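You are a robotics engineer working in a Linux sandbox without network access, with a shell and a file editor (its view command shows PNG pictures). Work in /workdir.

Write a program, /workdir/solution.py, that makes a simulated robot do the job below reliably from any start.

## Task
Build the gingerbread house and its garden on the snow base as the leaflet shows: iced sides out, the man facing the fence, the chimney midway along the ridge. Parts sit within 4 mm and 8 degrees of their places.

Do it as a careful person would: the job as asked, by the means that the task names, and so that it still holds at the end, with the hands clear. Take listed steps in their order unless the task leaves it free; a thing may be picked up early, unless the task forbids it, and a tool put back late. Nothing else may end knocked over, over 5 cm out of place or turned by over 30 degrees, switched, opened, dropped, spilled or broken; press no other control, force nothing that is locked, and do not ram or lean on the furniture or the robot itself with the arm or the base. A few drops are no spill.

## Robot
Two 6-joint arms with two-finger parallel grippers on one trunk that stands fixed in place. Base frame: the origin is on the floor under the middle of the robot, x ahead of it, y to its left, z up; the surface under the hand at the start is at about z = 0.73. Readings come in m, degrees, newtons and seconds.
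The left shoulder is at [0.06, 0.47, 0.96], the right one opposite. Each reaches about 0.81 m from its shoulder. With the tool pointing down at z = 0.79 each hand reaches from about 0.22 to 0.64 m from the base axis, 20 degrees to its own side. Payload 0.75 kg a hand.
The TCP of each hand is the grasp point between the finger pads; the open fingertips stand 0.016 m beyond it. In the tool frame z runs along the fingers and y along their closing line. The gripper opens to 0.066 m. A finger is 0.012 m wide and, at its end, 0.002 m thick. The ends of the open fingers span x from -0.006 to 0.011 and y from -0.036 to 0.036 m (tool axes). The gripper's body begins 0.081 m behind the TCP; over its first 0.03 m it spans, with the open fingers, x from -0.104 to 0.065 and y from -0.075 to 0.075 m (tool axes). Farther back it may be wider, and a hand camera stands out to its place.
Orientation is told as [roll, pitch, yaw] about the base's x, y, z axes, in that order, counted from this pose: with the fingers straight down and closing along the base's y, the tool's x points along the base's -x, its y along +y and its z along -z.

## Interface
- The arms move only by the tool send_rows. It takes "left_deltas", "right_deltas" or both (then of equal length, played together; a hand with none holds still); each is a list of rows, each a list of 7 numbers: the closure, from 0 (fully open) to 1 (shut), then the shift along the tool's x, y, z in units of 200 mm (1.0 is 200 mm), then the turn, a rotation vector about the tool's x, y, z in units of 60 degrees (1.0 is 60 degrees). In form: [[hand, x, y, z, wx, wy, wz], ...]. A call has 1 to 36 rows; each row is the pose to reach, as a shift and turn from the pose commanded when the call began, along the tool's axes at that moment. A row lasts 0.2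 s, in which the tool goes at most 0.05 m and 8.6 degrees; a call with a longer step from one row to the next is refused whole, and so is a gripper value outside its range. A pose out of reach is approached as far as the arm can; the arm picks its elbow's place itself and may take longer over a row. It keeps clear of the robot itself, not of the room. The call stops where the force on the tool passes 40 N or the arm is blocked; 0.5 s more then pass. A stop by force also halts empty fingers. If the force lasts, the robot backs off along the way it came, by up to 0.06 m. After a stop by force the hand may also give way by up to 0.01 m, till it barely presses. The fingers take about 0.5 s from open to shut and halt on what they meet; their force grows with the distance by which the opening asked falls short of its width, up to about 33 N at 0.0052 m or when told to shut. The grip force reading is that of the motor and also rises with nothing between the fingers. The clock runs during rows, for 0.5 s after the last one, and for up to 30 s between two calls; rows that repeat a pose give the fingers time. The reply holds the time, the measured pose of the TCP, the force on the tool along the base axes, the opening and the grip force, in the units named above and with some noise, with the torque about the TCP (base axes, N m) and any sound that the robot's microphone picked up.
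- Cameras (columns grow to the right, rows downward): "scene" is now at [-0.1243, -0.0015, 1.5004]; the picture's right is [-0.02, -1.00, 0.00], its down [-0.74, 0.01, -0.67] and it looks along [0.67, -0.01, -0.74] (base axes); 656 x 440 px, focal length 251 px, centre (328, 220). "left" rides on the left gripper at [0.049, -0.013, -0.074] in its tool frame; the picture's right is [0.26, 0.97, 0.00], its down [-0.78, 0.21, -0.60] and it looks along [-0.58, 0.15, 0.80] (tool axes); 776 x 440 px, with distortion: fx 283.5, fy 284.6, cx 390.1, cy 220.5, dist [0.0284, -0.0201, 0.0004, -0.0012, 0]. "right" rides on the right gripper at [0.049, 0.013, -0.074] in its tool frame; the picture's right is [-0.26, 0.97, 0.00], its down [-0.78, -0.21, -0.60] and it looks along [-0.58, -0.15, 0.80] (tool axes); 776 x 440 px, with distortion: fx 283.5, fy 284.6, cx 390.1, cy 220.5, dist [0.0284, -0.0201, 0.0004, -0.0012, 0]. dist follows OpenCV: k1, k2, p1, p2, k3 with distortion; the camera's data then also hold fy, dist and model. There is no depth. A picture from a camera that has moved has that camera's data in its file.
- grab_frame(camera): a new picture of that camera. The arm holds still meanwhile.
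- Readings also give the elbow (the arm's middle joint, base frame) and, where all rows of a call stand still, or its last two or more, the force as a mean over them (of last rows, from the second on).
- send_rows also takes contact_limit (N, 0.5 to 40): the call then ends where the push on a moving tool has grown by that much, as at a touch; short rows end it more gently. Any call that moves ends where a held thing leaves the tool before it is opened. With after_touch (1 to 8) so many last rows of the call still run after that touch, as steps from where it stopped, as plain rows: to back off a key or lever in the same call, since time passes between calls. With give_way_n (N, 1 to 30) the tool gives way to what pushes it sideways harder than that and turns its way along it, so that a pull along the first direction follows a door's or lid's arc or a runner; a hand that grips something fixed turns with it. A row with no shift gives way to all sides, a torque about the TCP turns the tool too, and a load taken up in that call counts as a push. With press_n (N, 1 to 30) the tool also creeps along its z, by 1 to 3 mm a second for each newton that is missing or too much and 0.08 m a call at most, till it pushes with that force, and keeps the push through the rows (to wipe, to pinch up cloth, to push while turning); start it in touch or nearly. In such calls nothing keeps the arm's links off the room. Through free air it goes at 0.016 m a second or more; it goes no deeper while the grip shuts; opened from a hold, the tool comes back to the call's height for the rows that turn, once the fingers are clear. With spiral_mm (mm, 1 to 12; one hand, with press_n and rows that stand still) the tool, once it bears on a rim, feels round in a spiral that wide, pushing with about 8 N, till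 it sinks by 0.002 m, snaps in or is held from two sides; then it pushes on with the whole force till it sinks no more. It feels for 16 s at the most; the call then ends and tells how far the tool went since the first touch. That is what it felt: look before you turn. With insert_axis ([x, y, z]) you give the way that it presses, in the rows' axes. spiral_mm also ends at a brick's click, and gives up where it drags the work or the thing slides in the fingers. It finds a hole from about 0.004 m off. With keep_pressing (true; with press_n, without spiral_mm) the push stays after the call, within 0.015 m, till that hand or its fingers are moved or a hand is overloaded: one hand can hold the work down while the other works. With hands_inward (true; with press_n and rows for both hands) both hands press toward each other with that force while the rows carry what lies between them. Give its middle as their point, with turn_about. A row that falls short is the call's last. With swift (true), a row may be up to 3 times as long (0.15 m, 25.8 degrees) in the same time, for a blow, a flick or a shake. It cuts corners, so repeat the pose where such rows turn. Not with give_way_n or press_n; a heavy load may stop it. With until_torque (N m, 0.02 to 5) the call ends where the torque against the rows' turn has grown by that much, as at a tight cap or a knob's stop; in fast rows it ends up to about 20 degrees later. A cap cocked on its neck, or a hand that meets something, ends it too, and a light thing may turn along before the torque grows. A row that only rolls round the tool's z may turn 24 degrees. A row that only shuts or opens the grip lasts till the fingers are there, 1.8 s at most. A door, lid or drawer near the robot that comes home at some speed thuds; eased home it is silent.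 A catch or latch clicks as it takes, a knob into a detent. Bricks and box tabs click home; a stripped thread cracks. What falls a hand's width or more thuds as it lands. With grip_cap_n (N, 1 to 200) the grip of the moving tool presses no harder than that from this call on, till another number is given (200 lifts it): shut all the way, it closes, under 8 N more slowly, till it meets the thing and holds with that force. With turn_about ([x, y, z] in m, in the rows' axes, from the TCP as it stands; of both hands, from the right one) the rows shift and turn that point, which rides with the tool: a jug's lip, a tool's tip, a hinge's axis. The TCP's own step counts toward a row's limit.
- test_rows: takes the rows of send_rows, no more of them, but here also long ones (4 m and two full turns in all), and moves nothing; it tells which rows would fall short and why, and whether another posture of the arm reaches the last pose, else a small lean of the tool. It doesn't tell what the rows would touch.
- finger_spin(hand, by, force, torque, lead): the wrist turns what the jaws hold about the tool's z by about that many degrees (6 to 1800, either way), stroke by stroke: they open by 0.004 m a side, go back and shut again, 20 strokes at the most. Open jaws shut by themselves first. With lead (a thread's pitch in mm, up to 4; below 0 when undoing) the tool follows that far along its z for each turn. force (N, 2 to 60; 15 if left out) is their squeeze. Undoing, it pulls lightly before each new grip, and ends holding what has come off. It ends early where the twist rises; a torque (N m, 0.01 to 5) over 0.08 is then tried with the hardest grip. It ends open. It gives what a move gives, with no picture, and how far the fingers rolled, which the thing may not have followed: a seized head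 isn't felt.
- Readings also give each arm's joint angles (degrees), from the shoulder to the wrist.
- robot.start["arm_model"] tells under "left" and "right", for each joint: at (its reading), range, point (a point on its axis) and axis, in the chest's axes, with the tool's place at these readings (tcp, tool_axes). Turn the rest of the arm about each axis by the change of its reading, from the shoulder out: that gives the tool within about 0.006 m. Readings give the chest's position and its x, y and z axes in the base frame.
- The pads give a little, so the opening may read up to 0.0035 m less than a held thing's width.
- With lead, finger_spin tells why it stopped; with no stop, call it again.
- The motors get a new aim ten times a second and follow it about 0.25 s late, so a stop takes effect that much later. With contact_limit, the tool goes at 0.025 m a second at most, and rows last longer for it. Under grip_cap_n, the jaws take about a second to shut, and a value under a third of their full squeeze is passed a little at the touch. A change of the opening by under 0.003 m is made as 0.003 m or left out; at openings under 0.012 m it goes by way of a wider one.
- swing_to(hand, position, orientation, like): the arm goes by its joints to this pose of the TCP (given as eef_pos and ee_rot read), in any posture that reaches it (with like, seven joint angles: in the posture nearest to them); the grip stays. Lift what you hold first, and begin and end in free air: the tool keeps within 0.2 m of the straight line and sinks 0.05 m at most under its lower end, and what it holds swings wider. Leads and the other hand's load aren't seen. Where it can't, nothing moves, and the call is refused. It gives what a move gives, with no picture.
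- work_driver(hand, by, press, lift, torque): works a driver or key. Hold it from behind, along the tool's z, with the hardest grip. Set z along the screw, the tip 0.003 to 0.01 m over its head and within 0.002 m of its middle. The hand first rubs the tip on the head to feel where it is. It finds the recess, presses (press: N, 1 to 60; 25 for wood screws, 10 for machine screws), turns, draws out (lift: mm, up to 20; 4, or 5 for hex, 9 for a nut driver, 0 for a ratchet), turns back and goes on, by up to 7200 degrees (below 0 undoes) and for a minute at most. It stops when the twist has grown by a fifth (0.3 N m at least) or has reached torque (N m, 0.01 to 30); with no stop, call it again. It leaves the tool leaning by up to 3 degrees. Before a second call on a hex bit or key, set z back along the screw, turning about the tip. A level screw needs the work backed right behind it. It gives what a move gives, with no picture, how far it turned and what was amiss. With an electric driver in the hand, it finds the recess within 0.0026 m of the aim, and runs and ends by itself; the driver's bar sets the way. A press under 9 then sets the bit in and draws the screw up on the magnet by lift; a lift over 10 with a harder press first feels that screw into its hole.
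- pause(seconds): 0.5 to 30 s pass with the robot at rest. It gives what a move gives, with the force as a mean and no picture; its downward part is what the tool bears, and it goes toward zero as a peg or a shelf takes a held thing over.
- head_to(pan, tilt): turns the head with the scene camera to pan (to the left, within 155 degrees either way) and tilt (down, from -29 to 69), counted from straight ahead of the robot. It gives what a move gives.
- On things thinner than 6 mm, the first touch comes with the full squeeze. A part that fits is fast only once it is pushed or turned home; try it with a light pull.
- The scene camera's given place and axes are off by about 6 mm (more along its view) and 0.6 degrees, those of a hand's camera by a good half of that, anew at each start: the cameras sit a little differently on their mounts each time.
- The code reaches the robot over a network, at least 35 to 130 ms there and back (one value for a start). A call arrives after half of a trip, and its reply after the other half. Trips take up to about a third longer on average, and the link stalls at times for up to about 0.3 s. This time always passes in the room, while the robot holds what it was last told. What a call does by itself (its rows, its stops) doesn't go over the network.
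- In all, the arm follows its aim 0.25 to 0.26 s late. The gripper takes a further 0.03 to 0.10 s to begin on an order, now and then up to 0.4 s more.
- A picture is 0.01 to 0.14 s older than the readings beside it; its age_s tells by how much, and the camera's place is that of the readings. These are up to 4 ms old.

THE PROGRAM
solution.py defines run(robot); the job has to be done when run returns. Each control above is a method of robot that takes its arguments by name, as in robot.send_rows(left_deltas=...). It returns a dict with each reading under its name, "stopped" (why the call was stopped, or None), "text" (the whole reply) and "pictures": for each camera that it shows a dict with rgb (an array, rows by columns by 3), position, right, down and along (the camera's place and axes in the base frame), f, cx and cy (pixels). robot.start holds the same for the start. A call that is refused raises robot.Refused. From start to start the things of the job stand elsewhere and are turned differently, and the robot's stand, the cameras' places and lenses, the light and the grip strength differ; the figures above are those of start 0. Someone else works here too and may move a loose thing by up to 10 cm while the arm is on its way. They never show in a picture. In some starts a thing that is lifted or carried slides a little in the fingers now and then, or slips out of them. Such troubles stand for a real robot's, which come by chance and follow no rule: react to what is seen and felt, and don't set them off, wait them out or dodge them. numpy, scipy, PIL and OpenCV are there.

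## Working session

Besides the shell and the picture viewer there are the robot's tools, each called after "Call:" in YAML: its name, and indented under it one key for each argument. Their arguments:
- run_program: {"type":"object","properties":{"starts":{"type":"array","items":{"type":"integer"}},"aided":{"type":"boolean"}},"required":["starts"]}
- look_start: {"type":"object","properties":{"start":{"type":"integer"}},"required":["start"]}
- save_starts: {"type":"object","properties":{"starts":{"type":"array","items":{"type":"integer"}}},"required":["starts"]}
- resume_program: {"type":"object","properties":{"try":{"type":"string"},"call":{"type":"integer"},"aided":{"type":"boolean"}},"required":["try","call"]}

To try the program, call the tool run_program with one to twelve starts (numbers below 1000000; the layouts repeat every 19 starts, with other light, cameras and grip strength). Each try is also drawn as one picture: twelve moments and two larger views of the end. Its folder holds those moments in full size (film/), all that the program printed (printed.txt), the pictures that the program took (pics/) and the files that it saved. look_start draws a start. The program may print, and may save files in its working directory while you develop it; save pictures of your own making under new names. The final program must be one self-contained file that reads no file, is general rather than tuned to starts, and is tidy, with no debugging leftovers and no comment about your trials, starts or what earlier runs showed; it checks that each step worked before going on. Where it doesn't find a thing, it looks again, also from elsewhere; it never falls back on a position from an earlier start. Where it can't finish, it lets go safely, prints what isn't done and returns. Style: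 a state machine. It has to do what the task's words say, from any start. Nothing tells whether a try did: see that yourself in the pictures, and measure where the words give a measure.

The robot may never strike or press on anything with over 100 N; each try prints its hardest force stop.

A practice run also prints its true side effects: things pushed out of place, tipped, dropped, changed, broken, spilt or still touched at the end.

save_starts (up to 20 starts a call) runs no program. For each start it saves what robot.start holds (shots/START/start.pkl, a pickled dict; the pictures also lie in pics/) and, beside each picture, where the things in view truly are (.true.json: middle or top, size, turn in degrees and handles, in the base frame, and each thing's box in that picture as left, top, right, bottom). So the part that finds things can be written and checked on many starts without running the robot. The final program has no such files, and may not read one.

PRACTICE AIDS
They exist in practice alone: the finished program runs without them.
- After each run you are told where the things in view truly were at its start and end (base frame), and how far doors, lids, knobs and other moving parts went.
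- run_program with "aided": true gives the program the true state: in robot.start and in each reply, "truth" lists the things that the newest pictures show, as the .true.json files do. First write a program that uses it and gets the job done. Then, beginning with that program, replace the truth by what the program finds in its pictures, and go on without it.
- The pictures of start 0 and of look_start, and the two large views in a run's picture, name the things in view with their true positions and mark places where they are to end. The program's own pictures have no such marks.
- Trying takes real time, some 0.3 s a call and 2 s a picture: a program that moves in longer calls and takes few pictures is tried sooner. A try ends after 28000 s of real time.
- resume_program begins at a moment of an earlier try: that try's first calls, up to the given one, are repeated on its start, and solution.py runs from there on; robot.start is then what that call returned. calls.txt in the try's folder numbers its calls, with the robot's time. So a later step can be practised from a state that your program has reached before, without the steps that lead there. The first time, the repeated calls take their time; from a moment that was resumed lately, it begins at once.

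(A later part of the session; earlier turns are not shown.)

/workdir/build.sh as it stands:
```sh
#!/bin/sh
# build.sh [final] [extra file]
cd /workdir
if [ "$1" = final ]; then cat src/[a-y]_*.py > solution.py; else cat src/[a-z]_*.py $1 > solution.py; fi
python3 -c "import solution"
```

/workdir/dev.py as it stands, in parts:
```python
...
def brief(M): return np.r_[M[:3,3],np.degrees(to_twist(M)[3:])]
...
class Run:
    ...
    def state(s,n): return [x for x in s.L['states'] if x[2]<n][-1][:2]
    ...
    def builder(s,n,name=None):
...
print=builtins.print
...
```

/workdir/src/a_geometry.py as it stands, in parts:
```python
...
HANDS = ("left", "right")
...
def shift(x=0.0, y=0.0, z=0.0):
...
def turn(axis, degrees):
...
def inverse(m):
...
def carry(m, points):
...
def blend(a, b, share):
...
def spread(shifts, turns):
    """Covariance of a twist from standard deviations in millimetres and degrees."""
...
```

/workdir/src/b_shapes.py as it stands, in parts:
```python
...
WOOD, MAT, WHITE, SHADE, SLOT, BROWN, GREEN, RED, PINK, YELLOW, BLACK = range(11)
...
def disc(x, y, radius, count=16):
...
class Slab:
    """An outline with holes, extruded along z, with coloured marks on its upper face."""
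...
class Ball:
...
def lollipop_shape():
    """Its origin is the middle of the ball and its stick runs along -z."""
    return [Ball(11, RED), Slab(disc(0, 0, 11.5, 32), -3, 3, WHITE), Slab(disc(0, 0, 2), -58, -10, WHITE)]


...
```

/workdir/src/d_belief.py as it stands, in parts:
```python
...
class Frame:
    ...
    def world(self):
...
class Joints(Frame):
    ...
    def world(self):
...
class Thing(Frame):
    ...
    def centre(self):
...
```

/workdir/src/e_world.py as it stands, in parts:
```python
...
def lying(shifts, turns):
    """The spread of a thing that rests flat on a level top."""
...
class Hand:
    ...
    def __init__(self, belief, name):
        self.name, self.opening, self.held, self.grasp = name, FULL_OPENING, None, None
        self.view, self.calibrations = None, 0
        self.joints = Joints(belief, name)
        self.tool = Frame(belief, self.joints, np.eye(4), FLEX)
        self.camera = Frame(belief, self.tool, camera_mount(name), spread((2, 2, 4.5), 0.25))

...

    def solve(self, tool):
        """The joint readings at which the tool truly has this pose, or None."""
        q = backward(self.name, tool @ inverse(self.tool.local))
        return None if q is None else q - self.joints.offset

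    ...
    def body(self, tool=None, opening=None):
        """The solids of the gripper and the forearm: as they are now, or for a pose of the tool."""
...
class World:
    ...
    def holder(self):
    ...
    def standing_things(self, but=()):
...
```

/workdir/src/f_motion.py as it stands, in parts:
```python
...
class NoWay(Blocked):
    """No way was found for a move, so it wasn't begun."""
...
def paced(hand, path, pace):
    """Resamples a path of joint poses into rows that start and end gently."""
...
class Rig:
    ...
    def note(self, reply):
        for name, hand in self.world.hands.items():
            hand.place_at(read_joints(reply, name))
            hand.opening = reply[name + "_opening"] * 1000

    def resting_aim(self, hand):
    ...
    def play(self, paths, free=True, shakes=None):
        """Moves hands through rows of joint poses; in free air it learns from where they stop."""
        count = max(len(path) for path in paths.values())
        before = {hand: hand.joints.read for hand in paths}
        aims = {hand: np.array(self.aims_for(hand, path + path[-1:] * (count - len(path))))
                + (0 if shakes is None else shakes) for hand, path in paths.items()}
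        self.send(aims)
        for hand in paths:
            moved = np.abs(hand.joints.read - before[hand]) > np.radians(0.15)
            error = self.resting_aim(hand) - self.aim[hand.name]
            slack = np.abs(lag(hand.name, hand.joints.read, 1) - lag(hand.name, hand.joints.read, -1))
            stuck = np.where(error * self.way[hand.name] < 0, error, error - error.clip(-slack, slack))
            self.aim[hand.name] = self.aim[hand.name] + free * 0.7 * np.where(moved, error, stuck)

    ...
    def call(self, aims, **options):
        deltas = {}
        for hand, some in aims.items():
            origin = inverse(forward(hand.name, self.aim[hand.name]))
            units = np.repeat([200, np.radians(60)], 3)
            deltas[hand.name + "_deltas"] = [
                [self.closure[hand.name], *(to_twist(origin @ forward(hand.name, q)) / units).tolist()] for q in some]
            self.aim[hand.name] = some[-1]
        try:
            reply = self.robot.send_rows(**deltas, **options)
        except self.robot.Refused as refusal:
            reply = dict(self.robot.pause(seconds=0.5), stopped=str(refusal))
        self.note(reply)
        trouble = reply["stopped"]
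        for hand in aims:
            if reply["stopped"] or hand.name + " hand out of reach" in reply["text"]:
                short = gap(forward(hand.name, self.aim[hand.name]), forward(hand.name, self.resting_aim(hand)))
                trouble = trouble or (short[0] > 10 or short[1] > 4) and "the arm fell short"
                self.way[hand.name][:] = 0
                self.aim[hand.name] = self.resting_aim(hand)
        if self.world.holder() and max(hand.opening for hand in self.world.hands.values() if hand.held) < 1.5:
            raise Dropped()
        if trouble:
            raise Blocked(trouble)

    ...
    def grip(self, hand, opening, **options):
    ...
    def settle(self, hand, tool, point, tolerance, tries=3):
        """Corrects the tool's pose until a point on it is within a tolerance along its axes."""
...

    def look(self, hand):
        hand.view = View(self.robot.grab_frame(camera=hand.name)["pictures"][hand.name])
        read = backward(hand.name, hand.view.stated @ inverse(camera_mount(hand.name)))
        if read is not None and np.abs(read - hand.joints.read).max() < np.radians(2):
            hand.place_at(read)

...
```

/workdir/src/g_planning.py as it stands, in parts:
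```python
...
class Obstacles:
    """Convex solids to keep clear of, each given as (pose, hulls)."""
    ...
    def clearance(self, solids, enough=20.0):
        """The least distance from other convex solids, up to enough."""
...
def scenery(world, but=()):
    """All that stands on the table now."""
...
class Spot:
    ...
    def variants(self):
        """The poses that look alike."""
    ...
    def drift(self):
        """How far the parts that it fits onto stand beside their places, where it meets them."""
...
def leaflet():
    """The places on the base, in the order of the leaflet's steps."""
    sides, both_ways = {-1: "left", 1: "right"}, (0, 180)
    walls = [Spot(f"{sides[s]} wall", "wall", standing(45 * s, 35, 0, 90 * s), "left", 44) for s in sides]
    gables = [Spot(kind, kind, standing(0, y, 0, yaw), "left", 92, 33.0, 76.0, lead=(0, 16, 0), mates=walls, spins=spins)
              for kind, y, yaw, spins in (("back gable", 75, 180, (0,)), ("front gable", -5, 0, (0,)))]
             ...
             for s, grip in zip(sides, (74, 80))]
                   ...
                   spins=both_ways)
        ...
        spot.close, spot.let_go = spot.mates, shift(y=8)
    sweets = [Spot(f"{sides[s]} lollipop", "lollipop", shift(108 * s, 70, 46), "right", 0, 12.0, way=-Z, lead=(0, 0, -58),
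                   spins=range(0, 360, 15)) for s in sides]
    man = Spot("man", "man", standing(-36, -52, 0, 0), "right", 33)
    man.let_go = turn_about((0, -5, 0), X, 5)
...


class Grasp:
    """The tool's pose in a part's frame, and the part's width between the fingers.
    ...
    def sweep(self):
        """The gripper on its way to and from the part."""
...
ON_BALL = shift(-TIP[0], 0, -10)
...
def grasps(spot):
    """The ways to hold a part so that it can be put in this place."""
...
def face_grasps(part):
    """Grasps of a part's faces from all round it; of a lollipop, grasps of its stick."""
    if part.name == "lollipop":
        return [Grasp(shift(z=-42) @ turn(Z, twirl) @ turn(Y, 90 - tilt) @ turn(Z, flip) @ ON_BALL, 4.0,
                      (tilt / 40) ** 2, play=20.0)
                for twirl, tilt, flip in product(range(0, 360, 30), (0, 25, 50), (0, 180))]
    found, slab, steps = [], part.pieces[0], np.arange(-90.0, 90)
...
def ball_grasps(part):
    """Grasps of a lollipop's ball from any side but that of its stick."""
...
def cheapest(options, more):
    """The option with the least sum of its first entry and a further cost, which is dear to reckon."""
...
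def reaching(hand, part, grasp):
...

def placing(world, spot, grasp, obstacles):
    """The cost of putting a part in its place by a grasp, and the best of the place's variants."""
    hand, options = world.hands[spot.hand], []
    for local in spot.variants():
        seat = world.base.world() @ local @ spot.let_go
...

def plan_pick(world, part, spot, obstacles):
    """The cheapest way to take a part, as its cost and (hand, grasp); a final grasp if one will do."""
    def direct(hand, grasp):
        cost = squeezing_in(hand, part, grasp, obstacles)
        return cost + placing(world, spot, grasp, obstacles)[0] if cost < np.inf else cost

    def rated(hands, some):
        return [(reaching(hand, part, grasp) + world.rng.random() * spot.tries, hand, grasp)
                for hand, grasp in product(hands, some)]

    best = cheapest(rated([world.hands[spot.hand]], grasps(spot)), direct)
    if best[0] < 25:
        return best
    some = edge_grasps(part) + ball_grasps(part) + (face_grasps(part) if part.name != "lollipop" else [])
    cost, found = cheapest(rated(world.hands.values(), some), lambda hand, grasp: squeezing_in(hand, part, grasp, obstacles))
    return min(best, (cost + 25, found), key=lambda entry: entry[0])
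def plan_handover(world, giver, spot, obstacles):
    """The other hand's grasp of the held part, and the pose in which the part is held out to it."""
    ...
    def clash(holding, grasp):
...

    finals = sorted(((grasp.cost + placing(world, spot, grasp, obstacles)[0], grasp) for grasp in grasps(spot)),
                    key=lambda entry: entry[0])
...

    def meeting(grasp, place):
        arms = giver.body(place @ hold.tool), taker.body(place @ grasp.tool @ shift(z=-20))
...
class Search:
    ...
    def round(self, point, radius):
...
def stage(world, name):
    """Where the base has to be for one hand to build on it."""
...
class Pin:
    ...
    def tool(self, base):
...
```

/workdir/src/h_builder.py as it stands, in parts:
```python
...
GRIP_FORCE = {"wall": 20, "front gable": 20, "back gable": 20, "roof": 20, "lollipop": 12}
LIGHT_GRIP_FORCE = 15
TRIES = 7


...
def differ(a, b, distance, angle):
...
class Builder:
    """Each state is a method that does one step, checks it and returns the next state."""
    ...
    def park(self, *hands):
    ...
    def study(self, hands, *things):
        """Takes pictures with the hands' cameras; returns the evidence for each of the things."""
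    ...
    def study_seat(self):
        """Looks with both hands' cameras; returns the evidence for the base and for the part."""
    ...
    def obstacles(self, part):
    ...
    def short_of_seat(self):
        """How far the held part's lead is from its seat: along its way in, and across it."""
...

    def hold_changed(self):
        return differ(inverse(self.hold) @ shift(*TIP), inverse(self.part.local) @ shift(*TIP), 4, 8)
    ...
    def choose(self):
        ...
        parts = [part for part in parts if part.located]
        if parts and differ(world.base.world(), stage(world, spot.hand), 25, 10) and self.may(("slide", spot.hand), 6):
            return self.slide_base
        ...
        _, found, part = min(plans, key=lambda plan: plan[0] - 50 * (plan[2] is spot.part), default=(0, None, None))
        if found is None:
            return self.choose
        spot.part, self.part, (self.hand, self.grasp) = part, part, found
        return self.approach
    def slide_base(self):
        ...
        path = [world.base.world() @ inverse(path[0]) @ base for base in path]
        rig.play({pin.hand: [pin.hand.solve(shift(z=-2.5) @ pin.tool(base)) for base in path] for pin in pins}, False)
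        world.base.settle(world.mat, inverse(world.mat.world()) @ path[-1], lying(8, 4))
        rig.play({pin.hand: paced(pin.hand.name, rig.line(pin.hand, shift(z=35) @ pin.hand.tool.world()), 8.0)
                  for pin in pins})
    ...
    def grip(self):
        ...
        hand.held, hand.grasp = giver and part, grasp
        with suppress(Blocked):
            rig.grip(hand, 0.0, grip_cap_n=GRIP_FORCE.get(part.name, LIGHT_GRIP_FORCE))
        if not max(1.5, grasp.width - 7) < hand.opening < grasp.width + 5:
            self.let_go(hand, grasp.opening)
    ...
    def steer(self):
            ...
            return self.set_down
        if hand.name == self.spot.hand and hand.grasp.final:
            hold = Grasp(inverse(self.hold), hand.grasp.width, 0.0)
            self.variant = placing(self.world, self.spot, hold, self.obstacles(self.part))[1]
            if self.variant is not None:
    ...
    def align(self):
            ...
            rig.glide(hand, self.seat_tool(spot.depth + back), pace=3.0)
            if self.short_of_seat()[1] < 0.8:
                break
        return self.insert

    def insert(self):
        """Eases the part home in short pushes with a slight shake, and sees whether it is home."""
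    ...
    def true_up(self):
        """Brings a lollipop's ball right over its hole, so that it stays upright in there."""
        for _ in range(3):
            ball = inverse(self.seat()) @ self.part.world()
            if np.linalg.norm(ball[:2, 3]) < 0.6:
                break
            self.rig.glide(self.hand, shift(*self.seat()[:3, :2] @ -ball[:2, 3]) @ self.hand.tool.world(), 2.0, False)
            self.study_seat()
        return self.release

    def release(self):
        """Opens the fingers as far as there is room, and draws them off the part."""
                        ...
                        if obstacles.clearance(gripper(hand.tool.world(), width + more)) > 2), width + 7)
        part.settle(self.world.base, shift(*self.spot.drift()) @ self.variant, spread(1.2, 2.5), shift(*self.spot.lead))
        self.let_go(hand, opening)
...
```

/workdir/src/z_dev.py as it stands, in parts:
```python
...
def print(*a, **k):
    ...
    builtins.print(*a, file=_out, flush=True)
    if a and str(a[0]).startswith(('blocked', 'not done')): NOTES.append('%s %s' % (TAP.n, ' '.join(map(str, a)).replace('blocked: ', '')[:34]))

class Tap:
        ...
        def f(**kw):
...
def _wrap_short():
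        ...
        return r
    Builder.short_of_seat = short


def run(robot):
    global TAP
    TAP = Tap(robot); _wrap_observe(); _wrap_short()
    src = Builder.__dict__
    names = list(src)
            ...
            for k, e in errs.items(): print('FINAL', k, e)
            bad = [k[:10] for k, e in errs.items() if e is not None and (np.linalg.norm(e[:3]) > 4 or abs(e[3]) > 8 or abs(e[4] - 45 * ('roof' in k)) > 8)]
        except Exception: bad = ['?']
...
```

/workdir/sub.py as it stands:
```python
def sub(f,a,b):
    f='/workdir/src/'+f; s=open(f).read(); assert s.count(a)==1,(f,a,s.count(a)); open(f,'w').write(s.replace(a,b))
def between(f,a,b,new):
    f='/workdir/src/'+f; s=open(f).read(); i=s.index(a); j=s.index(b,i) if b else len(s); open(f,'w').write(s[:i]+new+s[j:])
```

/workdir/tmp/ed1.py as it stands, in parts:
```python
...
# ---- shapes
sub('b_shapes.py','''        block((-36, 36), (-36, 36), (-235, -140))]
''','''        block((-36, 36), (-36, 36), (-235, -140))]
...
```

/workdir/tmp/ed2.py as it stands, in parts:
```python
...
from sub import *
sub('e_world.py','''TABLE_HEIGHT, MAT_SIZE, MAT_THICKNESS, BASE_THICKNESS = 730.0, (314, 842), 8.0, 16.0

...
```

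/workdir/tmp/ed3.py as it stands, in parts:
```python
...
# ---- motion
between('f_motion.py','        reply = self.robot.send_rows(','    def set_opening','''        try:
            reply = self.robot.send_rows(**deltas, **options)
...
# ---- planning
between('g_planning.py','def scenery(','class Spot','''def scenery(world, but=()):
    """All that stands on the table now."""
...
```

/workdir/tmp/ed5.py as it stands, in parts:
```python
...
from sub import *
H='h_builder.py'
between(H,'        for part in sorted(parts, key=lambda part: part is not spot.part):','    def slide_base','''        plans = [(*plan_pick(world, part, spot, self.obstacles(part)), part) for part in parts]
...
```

```bash
cd /workdir && python3 - <<'E'
from dev import *
for name in ['018_start%d'%k for k in (0,1,2,4,8,17)]:
  r=Run(name); print('\n',name,end=': ')
  for i,c in enumerate(r.calls):
    if c[0]=='send_rows' and 'grip_cap_n' in c[1]:
        h=[h for h in HANDS if h+'_deltas' in c[1]][0]
        print('%s%s %.0f/%.1f>%.0f'%((r.state(i+1)[1].split()+[''])[-2-('half' in r.state(i+1)[1])][:3],h[0].upper(),c[2][h+'_gripper_force'],c[2][h+'_opening']*1000,r.calls[i+1][2][h+'_gripper_force']),end=' ')
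r=Run('018_start17'); print(); print(r.calls[467][1], r.calls[467][2]['text'][:300])
E
ls runs/012*; cat runs/012*/printed.txt | head -20 | cut -c1-200
```

```text
 018_start0: walL 20/6.0>20 walL 20/5.7>20 gabL 20/6.0>20 gabL 27/6.0>28 panL 21/6.0>20 panL 23/6.0>22 chiR 15/30.3>16 treR 17/6.0>17 treR 16/5.7>16 treR 16/5.4>16 treR 17/6.0>17 lolR 10/21.0>10 manR 28/6.3>28 fenR 17/6.0>18 fenR 18/6.0>17 
 018_start1: walL 20/6.0>20 walL 20/5.7>20 gabL 20/6.0>0 gabL 20/6.0>20 gabL 21/7.3>18 panL 31/5.7>21 panL 20/6.0>20 chiR 12/30.4>16 treR 17/6.0>17 treL 16/4.9>16 treR 16/4.9>16 treR 17/6.0>17 treR 16/6.0>16 treR 17/5.7>17 lolR 10/21.3>10 lolL 14/3.1>13 lolR 10/20.5>10 lolL 9/19.8>10 lolR 14/2.9>13 manR 18/6.2>18 fenR 17/6.0>17 fenR 17/6.0>17 
 018_start2: walL 22/5.7>22 walL 22/5.7>22 gabL 22/6.0>22 gabL 22/6.3>22 panL 21/5.7>21 panL 22/5.7>22 chiR 13/30.3>13 chiR 13/30.3>13 treR 20/6.3>20 treR 12/6.0>13 treR 13/6.0>14 treR 13/6.0>14 lolR 11/19.8>11 lolR 10/20.7>10 lolL 12/3.0>12 lolR 10/21.6>10 lolR 10/19.8>10 lolR 10/19.8>10 manR 13/6.6>13 fenR 14/6.0>14 fenR 14/6.0>14 
 018_start4: walL 20/5.9>20 walL 20/5.9>20 gabL 25/6.8>20 gabL 20/8.0>25 panL 19/6.1>20 panL 19/6.1>19 chiR 14/30.2>14 treR 23/6.1>23 treL 15/4.9>16 treR 14/4.9>14 treL 16/4.6>17 treR 17/4.6>16 treL 17/4.6>16 treR 16/4.6>16 treR 17/4.6>16 treL 16/4.2>16 treR 32/4.2>17 treL 17/4.2>17 treR 16/4.4>16 treL 17/4.2>16 treR 16/4.4>16 treR 16/4.4>17 treL 13/4.6>12 treR 16/4.2>17 treL 16/4.4>17 treR 16/4.2>17 treL 16/4.2>17 treR 20/3.8>17 treR 14/4.2>14 treL 16/4.0>17 treR 17/4.2>17 treL 15/4.2>14 treR 17/4.2>16 treL 17/4.2>16 treR 17/4.2>16 treR 16/4.0>16 treL 18/4.2>17 treR 14/4.0>14 treL 13/4.2>12 treR 17/4.2>16 treL 17/4.0>17 treR 14/4.4>13 treR 25/0.0>0 treR 26/5.9>15 treR 14/5.3>14 lolR 9/20.1>10 lolR 9/20.1>10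 lolR 10/19.9>9 lolR 9/20.5>10 lolR 9/20.7>10 manR 14/6.7>14 fenR 12/6.1>13 fenR 16/6.1>16 
 018_start8: walL 20/5.8>20 walL 20/5.8>20 gabL 20/5.8>20 gabL 26/6.1>26 panL 20/5.8>20 panL 20/5.8>20 chiR 15/30.3>16 treR 15/5.6>16 treR 16/5.6>16 treR 16/5.3>15 treR 16/5.8>16 lolR 10/20.6>10 lolR 10/20.1>10 lolR 10/20.8>10 lolL 14/3.0>14 lolR 9/21.1>9 lolR 9/20.8>10 lolR 10/20.8>10 lolR 9/20.3>10 lolR 10/20.1>10 lolR 10/20.8>10 lolR 10/19.8>9 manR 19/6.5>19 fenR 18/5.8>17 fenR 17/5.8>17 
 018_start17: walL 20/5.9>20 walL 21/5.9>21 gabL 21/6.0>20 gabL 20/6.4>19 panL 20/5.9>20 panL 20/6.1>20 chiR 16/30.3>16 treR 23/6.0>23 treR 17/6.0>16 treR 17/6.2>17 treR 16/5.9>16 lolR 9/21.8>9 lolL 32/2.9>14 lolR 9/21.3>10 lolR 9/21.1>9 lolL 14/2.3>14 lolR 9/20.9>9 lolR 10/18.6>10 lolR 10/17.8>10 lolL 0/0.0>0 manR 27/6.2>27 fenR 18/5.9>17 fenR 17/5.9>17 
{'left_deltas': [[1.0, 0.0, 0.0, 0.0, 0.0, 0.0, 0.0]], 'grip_cap_n': 12} t: 759.7
left_eef_pos: [0.2653, -0.0576, 0.94]
left_ee_rot: [79.9, 23.7, -127.1]
left_contact_force: [-0.3, 0.8, 4.1]
left_mean force: [-0.49, 1.35, 1.86]
left_ft_torque: [-0.17, 0.1, -0.1]
left_opening: 0.0029
left_gripper_force: 32.5
left_joint angles: [84.5, 31.9, 0.0, 102.9, -112.4, 56.7, 24.2]

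runs/012_start18:
calls.txt
film.png
log.pkl
printed.txt
solution.py

runs/012_start2:
calls.txt
film.png
log.pkl
printed.txt
solution.py

runs/012_start4:
calls.txt
film.png
log.pkl
printed.txt
solution.py

runs/012_start5:
calls.txt
film.png
log.pkl
printed.txt
solution.py

runs/012_start7:
calls.txt
film.png
log.pkl
printed.txt
solution.py

runs/012_start8:
calls.txt
film.png
log.pkl
printed.txt
solution.py
SURVEY [None] call 0 t=0 real=0
      #3 mat ok q0.87 s44/55 z1.2 [11.1  4.2  3.5  0.  -0.7 -0.5]
      #3 plate rack ok q0.83 s18/22 z1.5 [-3.2 -2.8 -0.2 -0.   0.   0.1]
      #3 garden rack ok q0.97 s32/33 z2.3 [-2.4  1.9 -2.5  0.3  0.   0.1]
      #3 block NO q0.96 s7/7 z0.5 [-1.2  0.7 -0.1  0.   0.  -0.2]
      #3 base ok q0.65 s37/58 z1.2 [-0.5 -0.3 -0.7 -0.  -0.1 -0. ]
      #5 plate rack ok q0.62 s39/84 z2.2 [ 8.6  6.3 -1.1 -1.1  1.3  2.9]
      #7 base ok q0.95 s174/183 z1.5 [-0.2  0.3  3.5  0.3 -0.1 -0.1]
      #9 base ok q0.92 s185/204 z0.7 [ 0.3 -0.2  0.1 -0.  -0.2  0.1]
      #12 garden rack ok q0.69 s107/131 z2.7 [11.4 -3.   0.4 -2.5 -1.2  6. ]
      #14 base ok q0.91 s145/159 z2.0 [ 0.9 -2.7  0.5  0.2  0.  -0. ]
      #16 base ok q0.97 s158/158 z1.0 [-0.2 -1.   0.3 -0.2  0.1 -0. ]
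    base [ 450.9   15.4  752.7   -0.2   -0.1 -171.6] [array([-0.9,  0.1,  0.1,  1.6, -0.9,  1.1]), array([-1.3, -0.3,  0.5,  3.2, -0. ,  3.1])] [{'name': 'snow base', 'centre': [0.451, 0.016, 0.746], 
CHOOSE [None] call 17 t=38 real=46
SLIDE_BASE [left wall] call 17 t=38 real=46
      #19 base ok q0.78 s110/149 z1.1 [-0.3  1.2  1.   0.1 -0.2  0.1]
      #21 base ok q0.74 s105/141 z1.0 [ 0.3 -0.3  0.1 -0.   0.  -0. ]
      #25 base ok q0.91 s151/169 z3.7 [-1.3 -0.   1.3 -0.1  1.   0.1]
      #27 base ok q0.86 s133/157 z4.7 [-0.9  0.1  0.8  0.1  0.7  0. ]
      #32 base ok q0.78 s122/127 z3.1 [ 1.5 -1.   1.1 -0.5 -0.  -8.1]
```

```bash
cd /workdir && cat > tmp/q.py <<'E'
import sys; sys.path.insert(0,'/workdir')
from dev import *
r=Run('018_start0'); b=r.builder(515,'choose'); w=b.world; spot=[s for s in b.spots if s.name=='right lollipop'][0]; b.spot=spot
part=[p for p in w.parts if p.name=='lollipop' and p.centre()[0]>630][0]; print(brief(part.world()),brief(w.mat.world()),brief(w.base.world()))
ob=b.obstacles(part); hand=w.hands['right']
res=[]
for g in ball_grasps(part)+grasps(spot):
    c=reaching(hand,part,g)
    if c<np.inf:
        t=part.world()@g.tool; res.append((ob.clearance(hand.body(t,g.opening),9),c,np.degrees(np.arccos(-t[2,2])),t[2,1],g.final,g))
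res.sort(key=lambda e:-e[0]); print(len(res)); 
for e in res[:4]:
    print(np.array(e[:5])); t=part.world()@e[5].tool
    print([(th.name,round(Obstacles([(th.world(),[th.hull])]).clearance(hand.body(t,e[5].opening),9),1)) for th in w.standing_things([part]) if Obstacles([(th.world(),[th.hull])]).clearance(hand.body(t,e[5].opening),9)<9])
r=Run('018_start1'); b=r.builder(589,'steer'); w=b.world; h=w.holder(); print(h.name,b.passes,b.spot.name,brief(w.base.world()))
ob=b.obstacles(b.part); print(sorted(placing(w,b.spot,g,ob)[0] for g in grasps(b.spot)[:6]))
print(plan_handover(w,h,b.spot,ob))
import itertools
for name in ['018_start%d'%k for k in (0,1,2,4,8,17)]:
    r=Run(name); f=[(c[2][h+'_gripper_force'],i+1) for i,c in enumerate(r.calls) if c[0]=='send_rows' for h in HANDS if h+'_deltas' in c[1] and c[1][h+'_deltas'][0][0]==1 and c[2][h+'_opening']>0.0015]
    print(name,sorted(f)[:4])
E
python3 tmp/q.py
```

```text
[628.9  -25.01 746.5  -95.55 -83.3  120.55] [490.4   34.39 736.75  -0.13  -0.22   0.98] [434.65   3.89 753.02  -0.56  -0.16 -42.96]
36
[-1.08  8.78 47.76  0.19  0.  ]
[('mat', np.float64(-1.1)), ('base', np.float64(-0.0)), ('roof', np.float64(3.3)), ('table', np.float64(6.9))]
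[-1.7   8.33 49.54  0.58  0.  ]
[('mat', np.float64(-1.7)), ('base', np.float64(-1.6)), ('table', np.float64(1.2))]
[-2.19  7.9  49.54  0.25  0.  ]
[('mat', np.float64(-2.2)), ('base', np.float64(0.6)), ('pointed tree', np.float64(8.7)), ('table', np.float64(5.8))]
[-2.23  7.97 49.54  0.06  0.  ]
[('mat', np.float64(1.1)), ('base', np.float64(-2.2))]
right 1 left lollipop [462.14   1.27 754.08  -0.25   0.25 -43.96]
[np.float64(3.5251771780180814), inf, inf, inf, inf, inf]
None
018_start0 [(9.4, 499), (9.5, 506), (9.6, 509), (9.7, 491)]
018_start1 [(9.3, 573), (9.4, 548), (9.5, 536), (9.6, 506)]
018_start2 [(9.8, 474), (9.8, 638), (10.0, 452), (10.0, 572)]
018_start4 [(8.9, 1172), (9.0, 1045), (9.1, 1136), (9.2, 1126)]
018_start8 [(9.2, 467), (9.2, 589), (9.2, 717), (9.3, 434)]
018_start17 [(9.1, 485), (9.2, 454), (9.2, 647), (9.3, 526)]
```

```bash
cd /workdir && python3 - <<'E'
from sub import *
sub('b_shapes.py','''    return [Ball(11, RED), Slab(disc(0, 0, 11.5, 32), -3, 3, WHITE), Slab(disc(0, 0, 2), -58, -10, WHITE)]''',
'''    band = Slab(disc(0, 0, 11.5, 32), -3, 3, WHITE, marks=[(RED, disc(0, 0, 10.65, 32))], both_faces=True)
    return [Ball(11, RED), band, Slab(disc(0, 0, 2), -58, -10, WHITE)]''')
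# grip by an asked opening
sub('f_motion.py','''            hand.opening = reply[name + "_opening"] * 1000
''','''            hand.opening, hand.squeeze = reply[name + "_opening"] * 1000, reply[name + "_gripper_force"]
''')
sub('e_world.py','self.view, self.calibrations = None, 0','self.view, self.calibrations, self.squeeze = None, 0, 0.0')
sub('f_motion.py','''        if self.world.holder() and max(hand.opening for hand in self.world.hands.values() if hand.held) < 1.5:''',
'''        if self.world.holder() and not any(hand.held and hand.grips() for hand in self.world.hands.values()):''')
sub('e_world.py','''    def solve(self, tool):''','''    def grips(self):
        return self.squeeze > 2.5 and self.opening > 1.5

    def solve(self, tool):''')
sub('h_builder.py','''        with suppress(Blocked):
            rig.grip(hand, 0.0, grip_cap_n=GRIP_FORCE.get(part.name, LIGHT_GRIP_FORCE))
        if not max(1.5, grasp.width - 7) < hand.opening < grasp.width + 5:''','''        force = GRIP_FORCE.get(part.name, LIGHT_GRIP_FORCE)
        with suppress(Blocked):
            rig.grip(hand, min(grasp.width, 6) - force / PAD_STIFFNESS, grip_cap_n=force)
        if not (hand.grips() and -7 < hand.opening - grasp.width < 5):''')
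sub('h_builder.py','''LIGHT_GRIP_FORCE = 15
''','''LIGHT_GRIP_FORCE = 15
PAD_STIFFNESS = 5.0  # N/mm; fingers that are told to shut fully meet a thin part with their whole force
''')
# nudge
sub('f_motion.py','''    def look(self, hand):''','''    def nudge(self, hand, point, goal, across):
        """Brings a point on the tool to a goal along two directions by the wrist, whose steps are the finest."""
        for _ in range(6):
            at, twists = carry(hand.tool.world(), point), hand.joints.twists() * (0, 0, 0, 1, 1, 0)
            slopes = across @ (twists[:3] + np.cross(twists[3:].T, at).T)
            step = slopes.T @ np.linalg.solve(slopes @ slopes.T + 60 ** 2 * np.eye(2), across @ (goal - at))
            if np.linalg.norm(slopes @ step) < 0.35:
                break
            before, moving = self.resting_aim(hand), np.abs(step) > np.radians(0.04)
            self.way[hand.name][moving] = np.sign(step[moving])
            self.call({hand: [self.aim[hand.name] + step.clip(-0.01, 0.01) + self.resting_aim(hand) - before]})

    def look(self, hand):''')
sub('h_builder.py','''    def hold_changed(self):''','''    def line_up(self, point):
        """Brings a point of the held part onto its way into the seat."""
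        seat = self.seat()
        across = np.linalg.svd((seat[:3, :3] @ self.spot.way)[None])[2][1:]
        self.rig.nudge(self.hand, carry(self.part.local, point), carry(seat, point), across)

    def hold_changed(self):''')
sub('h_builder.py','''            if self.short_of_seat()[1] < 0.8:
                break
        return self.insert''','''            if self.short_of_seat()[1] < 2:
                break
        self.line_up(spot.lead)
        return self.insert''')
between('h_builder.py','''        for _ in range(3):
            ball =''','''    def release(self):''','''        for _ in range(3):
            self.line_up(np.zeros(3))
            self.study_seat()
            if np.linalg.norm((inverse(self.seat()) @ self.part.world())[:2, 3]) < 0.6:
                break
        return self.release

''')
sub('h_builder.py','''        part.settle(self.world.base, shift(*self.spot.drift()) @ self.variant, spread(1.2, 2.5), shift(*self.spot.lead))''',
'''        doubt = spread(1.2, 6 if part.name == "lollipop" else 2.5)
        part.settle(self.world.base, shift(*self.spot.drift()) @ self.variant, doubt, shift(*self.spot.lead))''')
sub('g_planning.py','''"right", 0, 12.0, way=-Z, lead=(0, 0, -58),
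                   spins=range(0, 360, 15)) for s in sides]
''','''"right", 0, 8.5, way=-Z, lead=(0, 0, -58),
                   spins=range(0, 360, 15)) for s in sides]
    for spot in sweets:
        spot.let_go = shift(z=3.5)
''')
# either hand
sub('g_planning.py','''def placing(world, spot, grasp, obstacles):
    """The cost of putting a part in its place by a grasp, and the best of the place's variants."""
    hand, options = world.hands[spot.hand], []
''','''def placing(world, hand, spot, grasp, obstacles):
    """The cost of putting a part in its place by a grasp, and the best of the place's variants."""
    options = []
''')
sub('g_planning.py','''        return cost + placing(world, spot, grasp, obstacles)[0] if cost < np.inf else cost

    def rated(hands, some):
        return [(reaching(hand, part, grasp) + world.rng.random() * spot.tries, hand, grasp)
                for hand, grasp in product(hands, some)]

    best = cheapest(rated([world.hands[spot.hand]], grasps(spot)), direct)''','''        return cost + placing(world, hand, spot, grasp, obstacles)[0] if cost < np.inf else cost

    def rated(some):
        return [(reaching(hand, part, grasp) + world.rng.random() * spot.tries, hand, grasp)
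                for hand, grasp in product(world.hands.values(), some)]

    best = cheapest(rated(grasps(spot)), direct)''')
sub('g_planning.py','cheapest(rated(world.hands.values(), some), lambda','cheapest(rated(some), lambda')
between('g_planning.py','''    finals = sorted(((grasp.cost + placing''','''    def meeting(grasp, place):''','''    def finals(hand):
        rated = [(grasp.cost + placing(world, hand, spot, grasp, obstacles)[0], grasp) for grasp in grasps(spot)]
        return [entry for entry in rated if entry[0] < np.inf]

    holding, takers, givers = Obstacles(hold.sweep()), finals(taker), finals(giver)
    if not takers + givers:
        return None

    def passing(grasp):
        """The cost of a grasp from which the giver takes the part back."""
        cost, following = clash(holding, grasp), Obstacles(grasp.sweep())
        return cost if cost == np.inf else cost + cheapest([(25, None), *givers], lambda final: clash(following, final) if final else 0)[0]

    options = [(cost + clash(holding, grasp), grasp) for cost, grasp in takers]
    options += [(grasp.cost + passing(grasp) + 8, grasp) for grasp in face_grasps(part)]

''')
sub('g_planning.py','''        return [Grasp(shift(z=-42) @ turn(Z, twirl) @ turn(Y, 90 - tilt) @ turn(Z, flip) @ ON_BALL, 4.0,
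                      (tilt / 40) ** 2, play=20.0)
                for twirl, tilt, flip in product(range(0, 360, 30), (0, 25, 50), (0, 180))]''','''        return [Grasp(shift(z=-down) @ turn(Z, twirl) @ turn(Y, 90 - tilt) @ turn(Z, flip) @ ON_BALL, 4.0,
                      (tilt / 40) ** 2 + abs(down - 42) / 10, play=20.0)
                for down, twirl, tilt, flip in product((24, 42), range(0, 360, 30), (0, 25, 50), (0, 180))]''')
sub('h_builder.py','''        if hand.name == self.spot.hand and hand.grasp.final:
            hold = Grasp(inverse(self.hold), hand.grasp.width, 0.0)
            self.variant = placing(self.world, self.spot, hold''','''        if hand.grasp.final:
            hold = Grasp(inverse(self.hold), hand.grasp.width, 0.0)
            self.variant = placing(self.world, hand, self.spot, hold''')
sub('h_builder.py','''        if found is None:
            return self.steer
        self.park(taker)''','''        if found is None:
            return self.set_down
        self.park(taker)''')
# slide: look, then push on by what is missing
between('h_builder.py','''        rig.play({pin.hand: [pin.hand.solve(shift(z=-2.5)''','''        rig.play({pin.hand: paced(''','''        goal = path[-1]
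        for _ in range(2):
            rig.play({pin.hand: [pin.hand.solve(shift(z=-2.5) @ pin.tool(base)) for base in path] for pin in pins}, False)
            world.base.settle(world.mat, inverse(world.mat.world()) @ goal, lying(8, 4))
            if self.study([pin.hand for pin in pins], world.base)[0] <= 0 or not differ(world.base.world(), goal, 8, 3):
                break
            onward = goal @ inverse(world.base.world()) @ path[-1]
            path = [blend(path[-1], onward, share) for share in (0.3, 0.6, 0.9)]
''')
E
grep -n "def slide_base" -A32 src/h_builder.py | tail -18
```

```text
220-        for _ in range(2):
221-            rig.play({pin.hand: [pin.hand.solve(shift(z=-2.5) @ pin.tool(base)) for base in path] for pin in pins}, False)
222-            world.base.settle(world.mat, inverse(world.mat.world()) @ goal, lying(8, 4))
223-            if self.study([pin.hand for pin in pins], world.base)[0] <= 0 or not differ(world.base.world(), goal, 8, 3):
224-                break
225-            onward = goal @ inverse(world.base.world()) @ path[-1]
226-            path = [blend(path[-1], onward, share) for share in (0.3, 0.6, 0.9)]
227-        rig.play({pin.hand: paced(pin.hand.name, rig.line(pin.hand, shift(z=35) @ pin.hand.tool.world()), 8.0)
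228-                  for pin in pins})
229-        evidence, = self.study([pin.hand for pin in pins], world.base)
230-        self.park(*world.hands.values())
231-        return self.choose if evidence > 0 else self.survey
232-
233-    # ---- states: finding a part
234-
235-    def begin_search(self):
236-        """Takes hints from the head's picture of where a missing part may be."""
237-        world, part = self.world, self.part
```

```bash
cd /workdir && python3 - <<'E'
from sub import *
sub('f_motion.py','''        count = max(len(path) for path in paths.values())
''','''        if any(q is None for path in paths.values() for q in path):
            raise NoWay("out of reach")
        count = max(len(path) for path in paths.values())
''')
between('g_planning.py','''    def finals(hand):''','''    def meeting(grasp, place):''','''    def taking_back(grasp):
        following = Obstacles(grasp.sweep())
        return min(25, cheapest(givers, lambda final: clash(following, final))[0])

    takers, givers = (final_grasps(world, hand, spot, obstacles) for hand in (taker, giver))
    holding = Obstacles(hold.sweep())
    options = [(cost + clash(holding, grasp), grasp) for cost, grasp in takers]
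    for grasp in face_grasps(part) if takers or givers else ():
        cost = grasp.cost + clash(holding, grasp) + 8
        if cost < np.inf:
            options.append((cost + taking_back(grasp), grasp))

''')
sub('g_planning.py','''def plan_pick(world, part, spot, obstacles):''','''def final_grasps(world, hand, spot, obstacles):
    """The costs of and the grasps by which a hand can put a part in its place."""
    rated = [(grasp.cost + placing(world, hand, spot, grasp, obstacles)[0], grasp) for grasp in grasps(spot)]
    return sorted((entry for entry in rated if entry[0] < np.inf), key=lambda entry: entry[0])


def plan_pick(world, part, spot, obstacles):''')
sub('g_planning.py','''    if best[0] < 25:
        return best''','''    if best[0] < 25 or not any(final_grasps(world, hand, spot, obstacles) for hand in world.hands.values()):
        return best''')
sub('g_planning.py','''cheapest(givers, lambda''','''cheapest(givers[:12], lambda''')
sub('h_builder.py','stage(world, spot.hand), 25, 10)','stage(world, spot.hand), 22, 8)')
sub('z_dev.py',"""    Builder.short_of_seat = short
""","""    Builder.short_of_seat = short
    old_line = Builder.line_up
    def line_up(self, point):
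        n = TAP.n; miss = lambda: carry(inverse(self.seat()) @ self.part.world(), point) - point
        a = miss(); old_line(self, point); print('      line_up #%d' % TAP.n, TAP.n - n, a, miss())
    Builder.line_up = line_up
""")
E
cat > exp/x_lol.py <<'E'
def dev_setup(b):
    for s in b.spots:
        if s.kind != 'lollipop': s.tries = TRIES
    old = b.review; left = [1]
    def review():
        if not left[0]: return b.finish
        left[0] -= 1
        for s in b.spots:
            if s.kind == 'lollipop' and s.done: s.done, s.tries = False, 4
        return b.choose
    b.review = review
MAX_CALLS = 520
E
cat > tmp/q.py <<'E'
import sys; sys.path.insert(0,'/workdir')
from dev import *
r=Run('018_start1'); b=r.builder(589,'steer'); w=b.world; h=w.holder()
ob=b.obstacles(b.part)
for spot in b.spots[7:]:
    t=time.time(); print(spot.name,[(hh.name,len(f),round(f[0][0],1) if f else None) for hh in w.hands.values() for f in [final_grasps(w,hh,spot,Obstacles(scenery(w,[b.part]+[s.part for s in b.spots[b.spots.index(spot):] if s.part]+[m.part for m in spot.close])))]],round(time.time()-t,1))
t=time.time(); f=plan_handover(w,h,b.spot,ob); print(f and (f[0].final,brief(f[0].tool)),time.time()-t)
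E
python3 tmp/q.py; ./build.sh exp/x_lol.py
```

```text
left forked tree half [('left', 26, np.float64(0.0)), ('right', 4, np.float64(9.8))] 0.1
right forked tree half [('left', 0, None), ('right', 18, np.float64(1.6))] 0.1
left pointed tree half [('left', 34, np.float64(0.1)), ('right', 32, np.float64(0.1))] 0.0
right pointed tree half [('left', 0, None), ('right', 22, np.float64(0.1))] 0.0
left lollipop [('left', 144, np.float64(0.0)), ('right', 24, np.float64(4.8))] 0.9
right lollipop [('left', 0, None), ('right', 72, np.float64(2.9))] 0.8
man [('left', 48, np.float64(1.1)), ('right', 89, np.float64(1.4))] 0.2
left fence [('left', 18, np.float64(0.0)), ('right', 19, np.float64(0.2))] 0.0
right fence [('left', 0, None), ('right', 21, np.float64(0.2))] 0.0
(True, array([   0.  ,    3.7 ,   10.  ,  127.28, -127.28,   -0.  ])) 1.3494248390197754
```

Call:
run_program:
  starts: [17,0]
  aided: true

```text
start 17: the program ran to its end; ended at 41 s after 19 calls; force stops 0; side effects: none; picture: runs/020_start17/film.png
truly, at the start (base frame, m): snow base middle [0.42, -0.001, 0.746], turned -113.0 degrees; gingerbread side wall middle [0.307, 0.335, 0.776], turned -90.0 degrees; gingerbread side wall middle [0.359, 0.335, 0.776], turned -90.0 degrees; gingerbread front gable middle [0.567, 0.335, 0.797], turned -90.0 degrees; gingerbread back gable middle [0.515, 0.335, 0.797], turned -90.0 degrees; gingerbread roof panel middle [0.411, 0.335, 0.784], turned -90.0 degrees; gingerbread roof panel middle [0.463, 0.335, 0.784], turned -90.0 degrees; gingerbread chimney middle [0.517, -0.325, 0.773], turned -90.0 degrees; forked tree half middle [0.382, -0.235, 0.771], turned -90.0 degrees; pointed tree half middle [0.447, -0.235, 0.774],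 turned -90.0 degrees; forked tree half middle [0.382, -0.325, 0.771], turned -90.0 degrees; pointed tree half middle [0.447, -0.325, 0.774], turned -90.0 degrees; gingerbread fence middle [0.317, -0.231, 0.76], turned -90.0 degrees; gingerbread fence middle [0.317, -0.329, 0.76], turned -90.0 degrees; gingerbread man middle [0.512, -0.223, 0.771], turned -90.0 degrees; red lollipop middle [0.593, -0.341, 0.741], turned 118.0 degrees
truly, at the end (base frame, m): snow base middle [0.42, -0.001, 0.746], turned -113.0 degrees; gingerbread side wall middle [0.307, 0.335, 0.776], turned -90.0 degrees; gingerbread side wall middle [0.359, 0.335, 0.776], turned -90.0 degrees; gingerbread front gable middle [0.567, 0.335, 0.797], turned -90.0 degrees; gingerbread back gable middle [0.515, 0.335, 0.797], turned -90.0 degrees; gingerbread roof panel middle [0.411, 0.335, 0.784], turned -90.0 degrees; gingerbread roof panel middle [0.463, 0.335, 0.784], turned -90.0 degrees; gingerbread chimney middle [0.517, -0.325, 0.773], turned -90.0 degrees; forked tree half middle [0.382, -0.235, 0.771], turned -90.0 degrees; pointed tree half middle [0.447, -0.235, 0.774], turned -90.0 degrees; forked tree half middle [0.382, -0.325, 0.771], turned -90.0 degrees; pointed tree half middle [0.447, -0.325, 0.774], turned -90.0 degrees; gingerbread fence middle [0.317, -0.231, 0.76], turned -90.0 degrees; gingerbread fence middle [0.317, -0.329, 0.76], turned -90.0 degrees; gingerbread man middle [0.512, -0.223, 0.771], turned -90.0 degrees; red lollipop middle [0.595, -0.21, 0.741], turned 112.0 degrees
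NOTES                    ~~~~~~~~~^^^^^^
  File "solution.py", line 2480, in _snapshot
    f = io.BytesIO(); P(f).dump((b.__dict__, dict(LAST))); return zlib.compress(f.getvalue())
                      ~~~~~~~~~^^^^^^^^^^^^^^^^^^^^^^^^^^
AttributeError: Can't get local object 'dev_setup.<locals>.review'

OFF ['left wall', 'right wall', 'back gable', 'front gabl', 'left roof ', 'right roof', 'chimney', 'left forke', 'right fork', 'left point', 'right poin', 'man', 'left fence', 'right fenc'] calls 19 t 40.6 real 47 cpu 6

start 0: the program ran to its end; ended at 41 s after 19 calls; force stops 0; side effects: none; picture: runs/020_start0/film.png
truly, at the start (base frame, m): snow base middle [0.443, 0.009, 0.746], turned 50.0 degrees; gingerbread side wall middle [0.357, 0.335, 0.776], turned -90.0 degrees; gingerbread side wall middle [0.409, 0.335, 0.776], turned -90.0 degrees; gingerbread front gable middle [0.617, 0.335, 0.797], turned -90.0 degrees; gingerbread back gable middle [0.565, 0.335, 0.797], turned -90.0 degrees; gingerbread roof panel middle [0.461, 0.335, 0.784], turned -90.0 degrees; gingerbread roof panel middle [0.513, 0.335, 0.784], turned -90.0 degrees; gingerbread chimney middle [0.567, -0.325, 0.773], turned -89.0 degrees; forked tree half middle [0.432, -0.235, 0.771], turned -90.0 degrees; pointed tree half middle [0.497, -0.235, 0.774], turned -90.0 degrees; forked tree half middle [0.432, -0.325, 0.771], turned -90.0 degrees; pointed tree half middle [0.497, -0.325, 0.774], turned -90.0 degrees; gingerbread fence middle [0.367, -0.231, 0.76], turned -90.0 degrees; gingerbread fence middle [0.367, -0.329, 0.76], turned -90.0 degrees; gingerbread man middle [0.562, -0.223, 0.771], turned -90.0 degrees; red lollipop middle [0.603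, -0.312, 0.754], turned -153.0 degrees
truly, at the end (base frame, m): snow base middle [0.443, 0.009, 0.746], turned 50.0 degrees; gingerbread side wall middle [0.357, 0.335, 0.776], turned -90.0 degrees; gingerbread side wall middle [0.409, 0.335, 0.776], turned -90.0 degrees; gingerbread front gable middle [0.617, 0.335, 0.797], turned -90.0 degrees; gingerbread back gable middle [0.565, 0.335, 0.797], turned -90.0 degrees; gingerbread roof panel middle [0.461, 0.335, 0.784], turned -90.0 degrees; gingerbread roof panel middle [0.513, 0.335, 0.784], turned -90.0 degrees; gingerbread chimney middle [0.567, -0.325, 0.773], turned -89.0 degrees; forked tree half middle [0.432, -0.235, 0.771], turned -90.0 degrees; pointed tree half middle [0.497, -0.235, 0.774], turned -90.0 degrees; forked tree half middle [0.432, -0.325, 0.771], turned -90.0 degrees; pointed tree half middle [0.497, -0.325, 0.774], turned -90.0 degrees; gingerbread fence middle [0.367, -0.231, 0.76], turned -90.0 degrees; gingerbread fence middle [0.367, -0.329, 0.76], turned -90.0 degrees; gingerbread man middle [0.562, -0.223, 0.771], turned -90.0 degrees; red lollipop middle [0.603, -0.312, 0.754], turned -153.0 degrees
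NOTES                    ~~~~~~~~~^^^^^^
  File "solution.py", line 2480, in _snapshot
    f = io.BytesIO(); P(f).dump((b.__dict__, dict(LAST))); return zlib.compress(f.getvalue())
                      ~~~~~~~~~^^^^^^^^^^^^^^^^^^^^^^^^^^
AttributeError: Can't get local object 'dev_setup.<locals>.review'

OFF ['left wall', 'right wall', 'back gable', 'front gabl', 'left roof ', 'right roof', 'chimney', 'left forke', 'right fork', 'left point', 'right poin', 'man', 'left fence', 'right fenc'] calls 19 t 41.2 real 48 cpu 6
```

```bash
cd /workdir && sed -i 's/    old = b.review; left = \[1\]/    left = [1]/; s/    def review():/    def review(b):/; s/    b.review = review/    Builder.review = review/' exp/x_lol.py && sed -i "s/if e is not None and (np.linalg.norm(e\[:3\]) > 4/if e is not None and np.linalg.norm(e[:3]) < 60 and (np.linalg.norm(e[:3]) > 4/" src/z_dev.py && sed -i "s/NOTES.append('%s %s' % (TAP.n, ' '.join(map(str, a)).replace('blocked: ', '')\[:34\]))/NOTES.append('%s %s' % (TAP.n, ' '.join(map(str, a)).replace('blocked: ', '')[:34])) if not globals().get('PARTIAL') or a[0][0] == 'b' or 'lol' in str(a) else 0/" src/z_dev.py && echo "PARTIAL = True" >> exp/x_lol.py && ./build.sh exp/x_lol.py && grep -c PARTIAL solution.py
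```

```text
2
```

Call:
run_program:
  starts: [17,0]
  aided: true

```text
start 17: the program ran to its end; ended at 703 s after 523 calls; force stops 0; side effects: none; picture: runs/021_start17/film.png
truly, at the start (base frame, m): snow base middle [0.42, -0.001, 0.746], turned -113.0 degrees; gingerbread side wall middle [0.307, 0.335, 0.776], turned -90.0 degrees; gingerbread side wall middle [0.359, 0.335, 0.776], turned -90.0 degrees; gingerbread front gable middle [0.567, 0.335, 0.797], turned -90.0 degrees; gingerbread back gable middle [0.515, 0.335, 0.797], turned -90.0 degrees; gingerbread roof panel middle [0.411, 0.335, 0.784], turned -90.0 degrees; gingerbread roof panel middle [0.463, 0.335, 0.784], turned -90.0 degrees; gingerbread chimney middle [0.517, -0.325, 0.773], turned -90.0 degrees; forked tree half middle [0.382, -0.235, 0.771], turned -90.0 degrees; pointed tree half middle [0.447, -0.235, 0.774], turned -90.0 degrees; forked tree half middle [0.382, -0.325, 0.771], turned -90.0 degrees; pointed tree half middle [0.447, -0.325, 0.774], turned -90.0 degrees; gingerbread fence middle [0.317, -0.231, 0.76], turned -90.0 degrees; gingerbread fence middle [0.317, -0.329, 0.76], turned -90.0 degrees; gingerbread man middle [0.512, -0.223, 0.771], turned -90.0 degrees; red lollipop middle [0.593, -0.341, 0.741], turned 118.0 degrees
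truly, at the end (base frame, m): snow base middle [0.426, -0.003, 0.746], turned -39.0 degrees; gingerbread side wall middle [0.307, 0.335, 0.776], turned -90.0 degrees; gingerbread side wall middle [0.359, 0.335, 0.776], turned -90.0 degrees; gingerbread front gable middle [0.567, 0.335, 0.797], turned -90.0 degrees; gingerbread back gable middle [0.515, 0.335, 0.797], turned -90.0 degrees; gingerbread roof panel middle [0.411, 0.335, 0.784], turned -90.0 degrees; gingerbread roof panel middle [0.463, 0.335, 0.784], turned -90.0 degrees; gingerbread chimney middle [0.517, -0.325, 0.773], turned -90.0 degrees; forked tree half middle [0.382, -0.235, 0.771], turned -90.0 degrees; pointed tree half middle [0.447, -0.235, 0.774], turned -90.0 degrees; forked tree half middle [0.382, -0.325, 0.771], turned -90.0 degrees; pointed tree half middle [0.447, -0.325, 0.774], turned -90.0 degrees; gingerbread fence middle [0.317, -0.231, 0.76], turned -90.0 degrees; gingerbread fence middle [0.317, -0.329, 0.76], turned -90.0 degrees; gingerbread man middle [0.512, -0.223, 0.771], turned -90.0 degrees; red lollipop middle [0.385, 0.12, 0.777], turned -108.0 degrees
NOTES 70 hand lolli; 111 left lolli j1 BAD; 150 left lolli j1 BAD; 192 left lolli j2 BAD; 263 left lolli j2 BAD; 326 left lolli j1 BAD; 376 hand lolli; 448 left lolli j1 BAD; 522 not done: right lollipop
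OFF [] calls 523 t 703.3 real 1332 cpu 98

start 0: the program ran to its end; ended at 779 s after 525 calls; force stops 0; side effects: house pop is still touched; picture: runs/021_start0/film.png
truly, at the start (base frame, m): snow base middle [0.443, 0.009, 0.746], turned 50.0 degrees; gingerbread side wall middle [0.357, 0.335, 0.776], turned -90.0 degrees; gingerbread side wall middle [0.409, 0.335, 0.776], turned -90.0 degrees; gingerbread front gable middle [0.617, 0.335, 0.797], turned -90.0 degrees; gingerbread back gable middle [0.565, 0.335, 0.797], turned -90.0 degrees; gingerbread roof panel middle [0.461, 0.335, 0.784], turned -90.0 degrees; gingerbread roof panel middle [0.513, 0.335, 0.784], turned -90.0 degrees; gingerbread chimney middle [0.567, -0.325, 0.773], turned -89.0 degrees; forked tree half middle [0.432, -0.235, 0.771], turned -90.0 degrees; pointed tree half middle [0.497, -0.235, 0.774], turned -90.0 degrees; forked tree half middle [0.432, -0.325, 0.771], turned -90.0 degrees; pointed tree half middle [0.497, -0.325, 0.774], turned -90.0 degrees; gingerbread fence middle [0.367, -0.231, 0.76], turned -90.0 degrees; gingerbread fence middle [0.367, -0.329, 0.76], turned -90.0 degrees; gingerbread man middle [0.562, -0.223, 0.771], turned -90.0 degrees; red lollipop middle [0.603, -0.312, 0.754], turned -153.0 degrees
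truly, at the end (base frame, m): snow base middle [0.421, -0.004, 0.746], turned -37.0 degrees; gingerbread side wall middle [0.357, 0.335, 0.776], turned -90.0 degrees; gingerbread side wall middle [0.409, 0.335, 0.776], turned -90.0 degrees; gingerbread front gable middle [0.617, 0.335, 0.797], turned -90.0 degrees; gingerbread back gable middle [0.565, 0.335, 0.797], turned -90.0 degrees; gingerbread roof panel middle [0.461, 0.335, 0.784], turned -90.0 degrees; gingerbread roof panel middle [0.513, 0.335, 0.784], turned -90.0 degrees; gingerbread chimney middle [0.566, -0.327, 0.773], turned -91.0 degrees; forked tree half middle [0.432, -0.235, 0.771], turned -90.0 degrees; pointed tree half middle [0.497, -0.235, 0.774], turned -90.0 degrees; forked tree half middle [0.432, -0.325, 0.771], turned -90.0 degrees; pointed tree half middle [0.497, -0.325, 0.774], turned -90.0 degrees; gingerbread fence middle [0.367, -0.231, 0.76], turned -90.0 degrees; gingerbread fence middle [0.367, -0.329, 0.76], turned -90.0 degrees; gingerbread man middle [0.562, -0.223, 0.771], turned -90.0 degrees; red lollipop middle [0.377, 0.118, 0.777], turned 177.0 degrees
NOTES 128 left lolli j1 BAD; 188 left lolli j2 BAD; 218 left lolli j1 BAD; 297 left lolli j1 BAD; 342 left lolli j2 BAD; 414 left lolli j2 BAD; 475 hand lolli; 492 hand lolli; 524 not done: right lollipop
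OFF [] calls 525 t 778.5 real 1420 cpu 103
```

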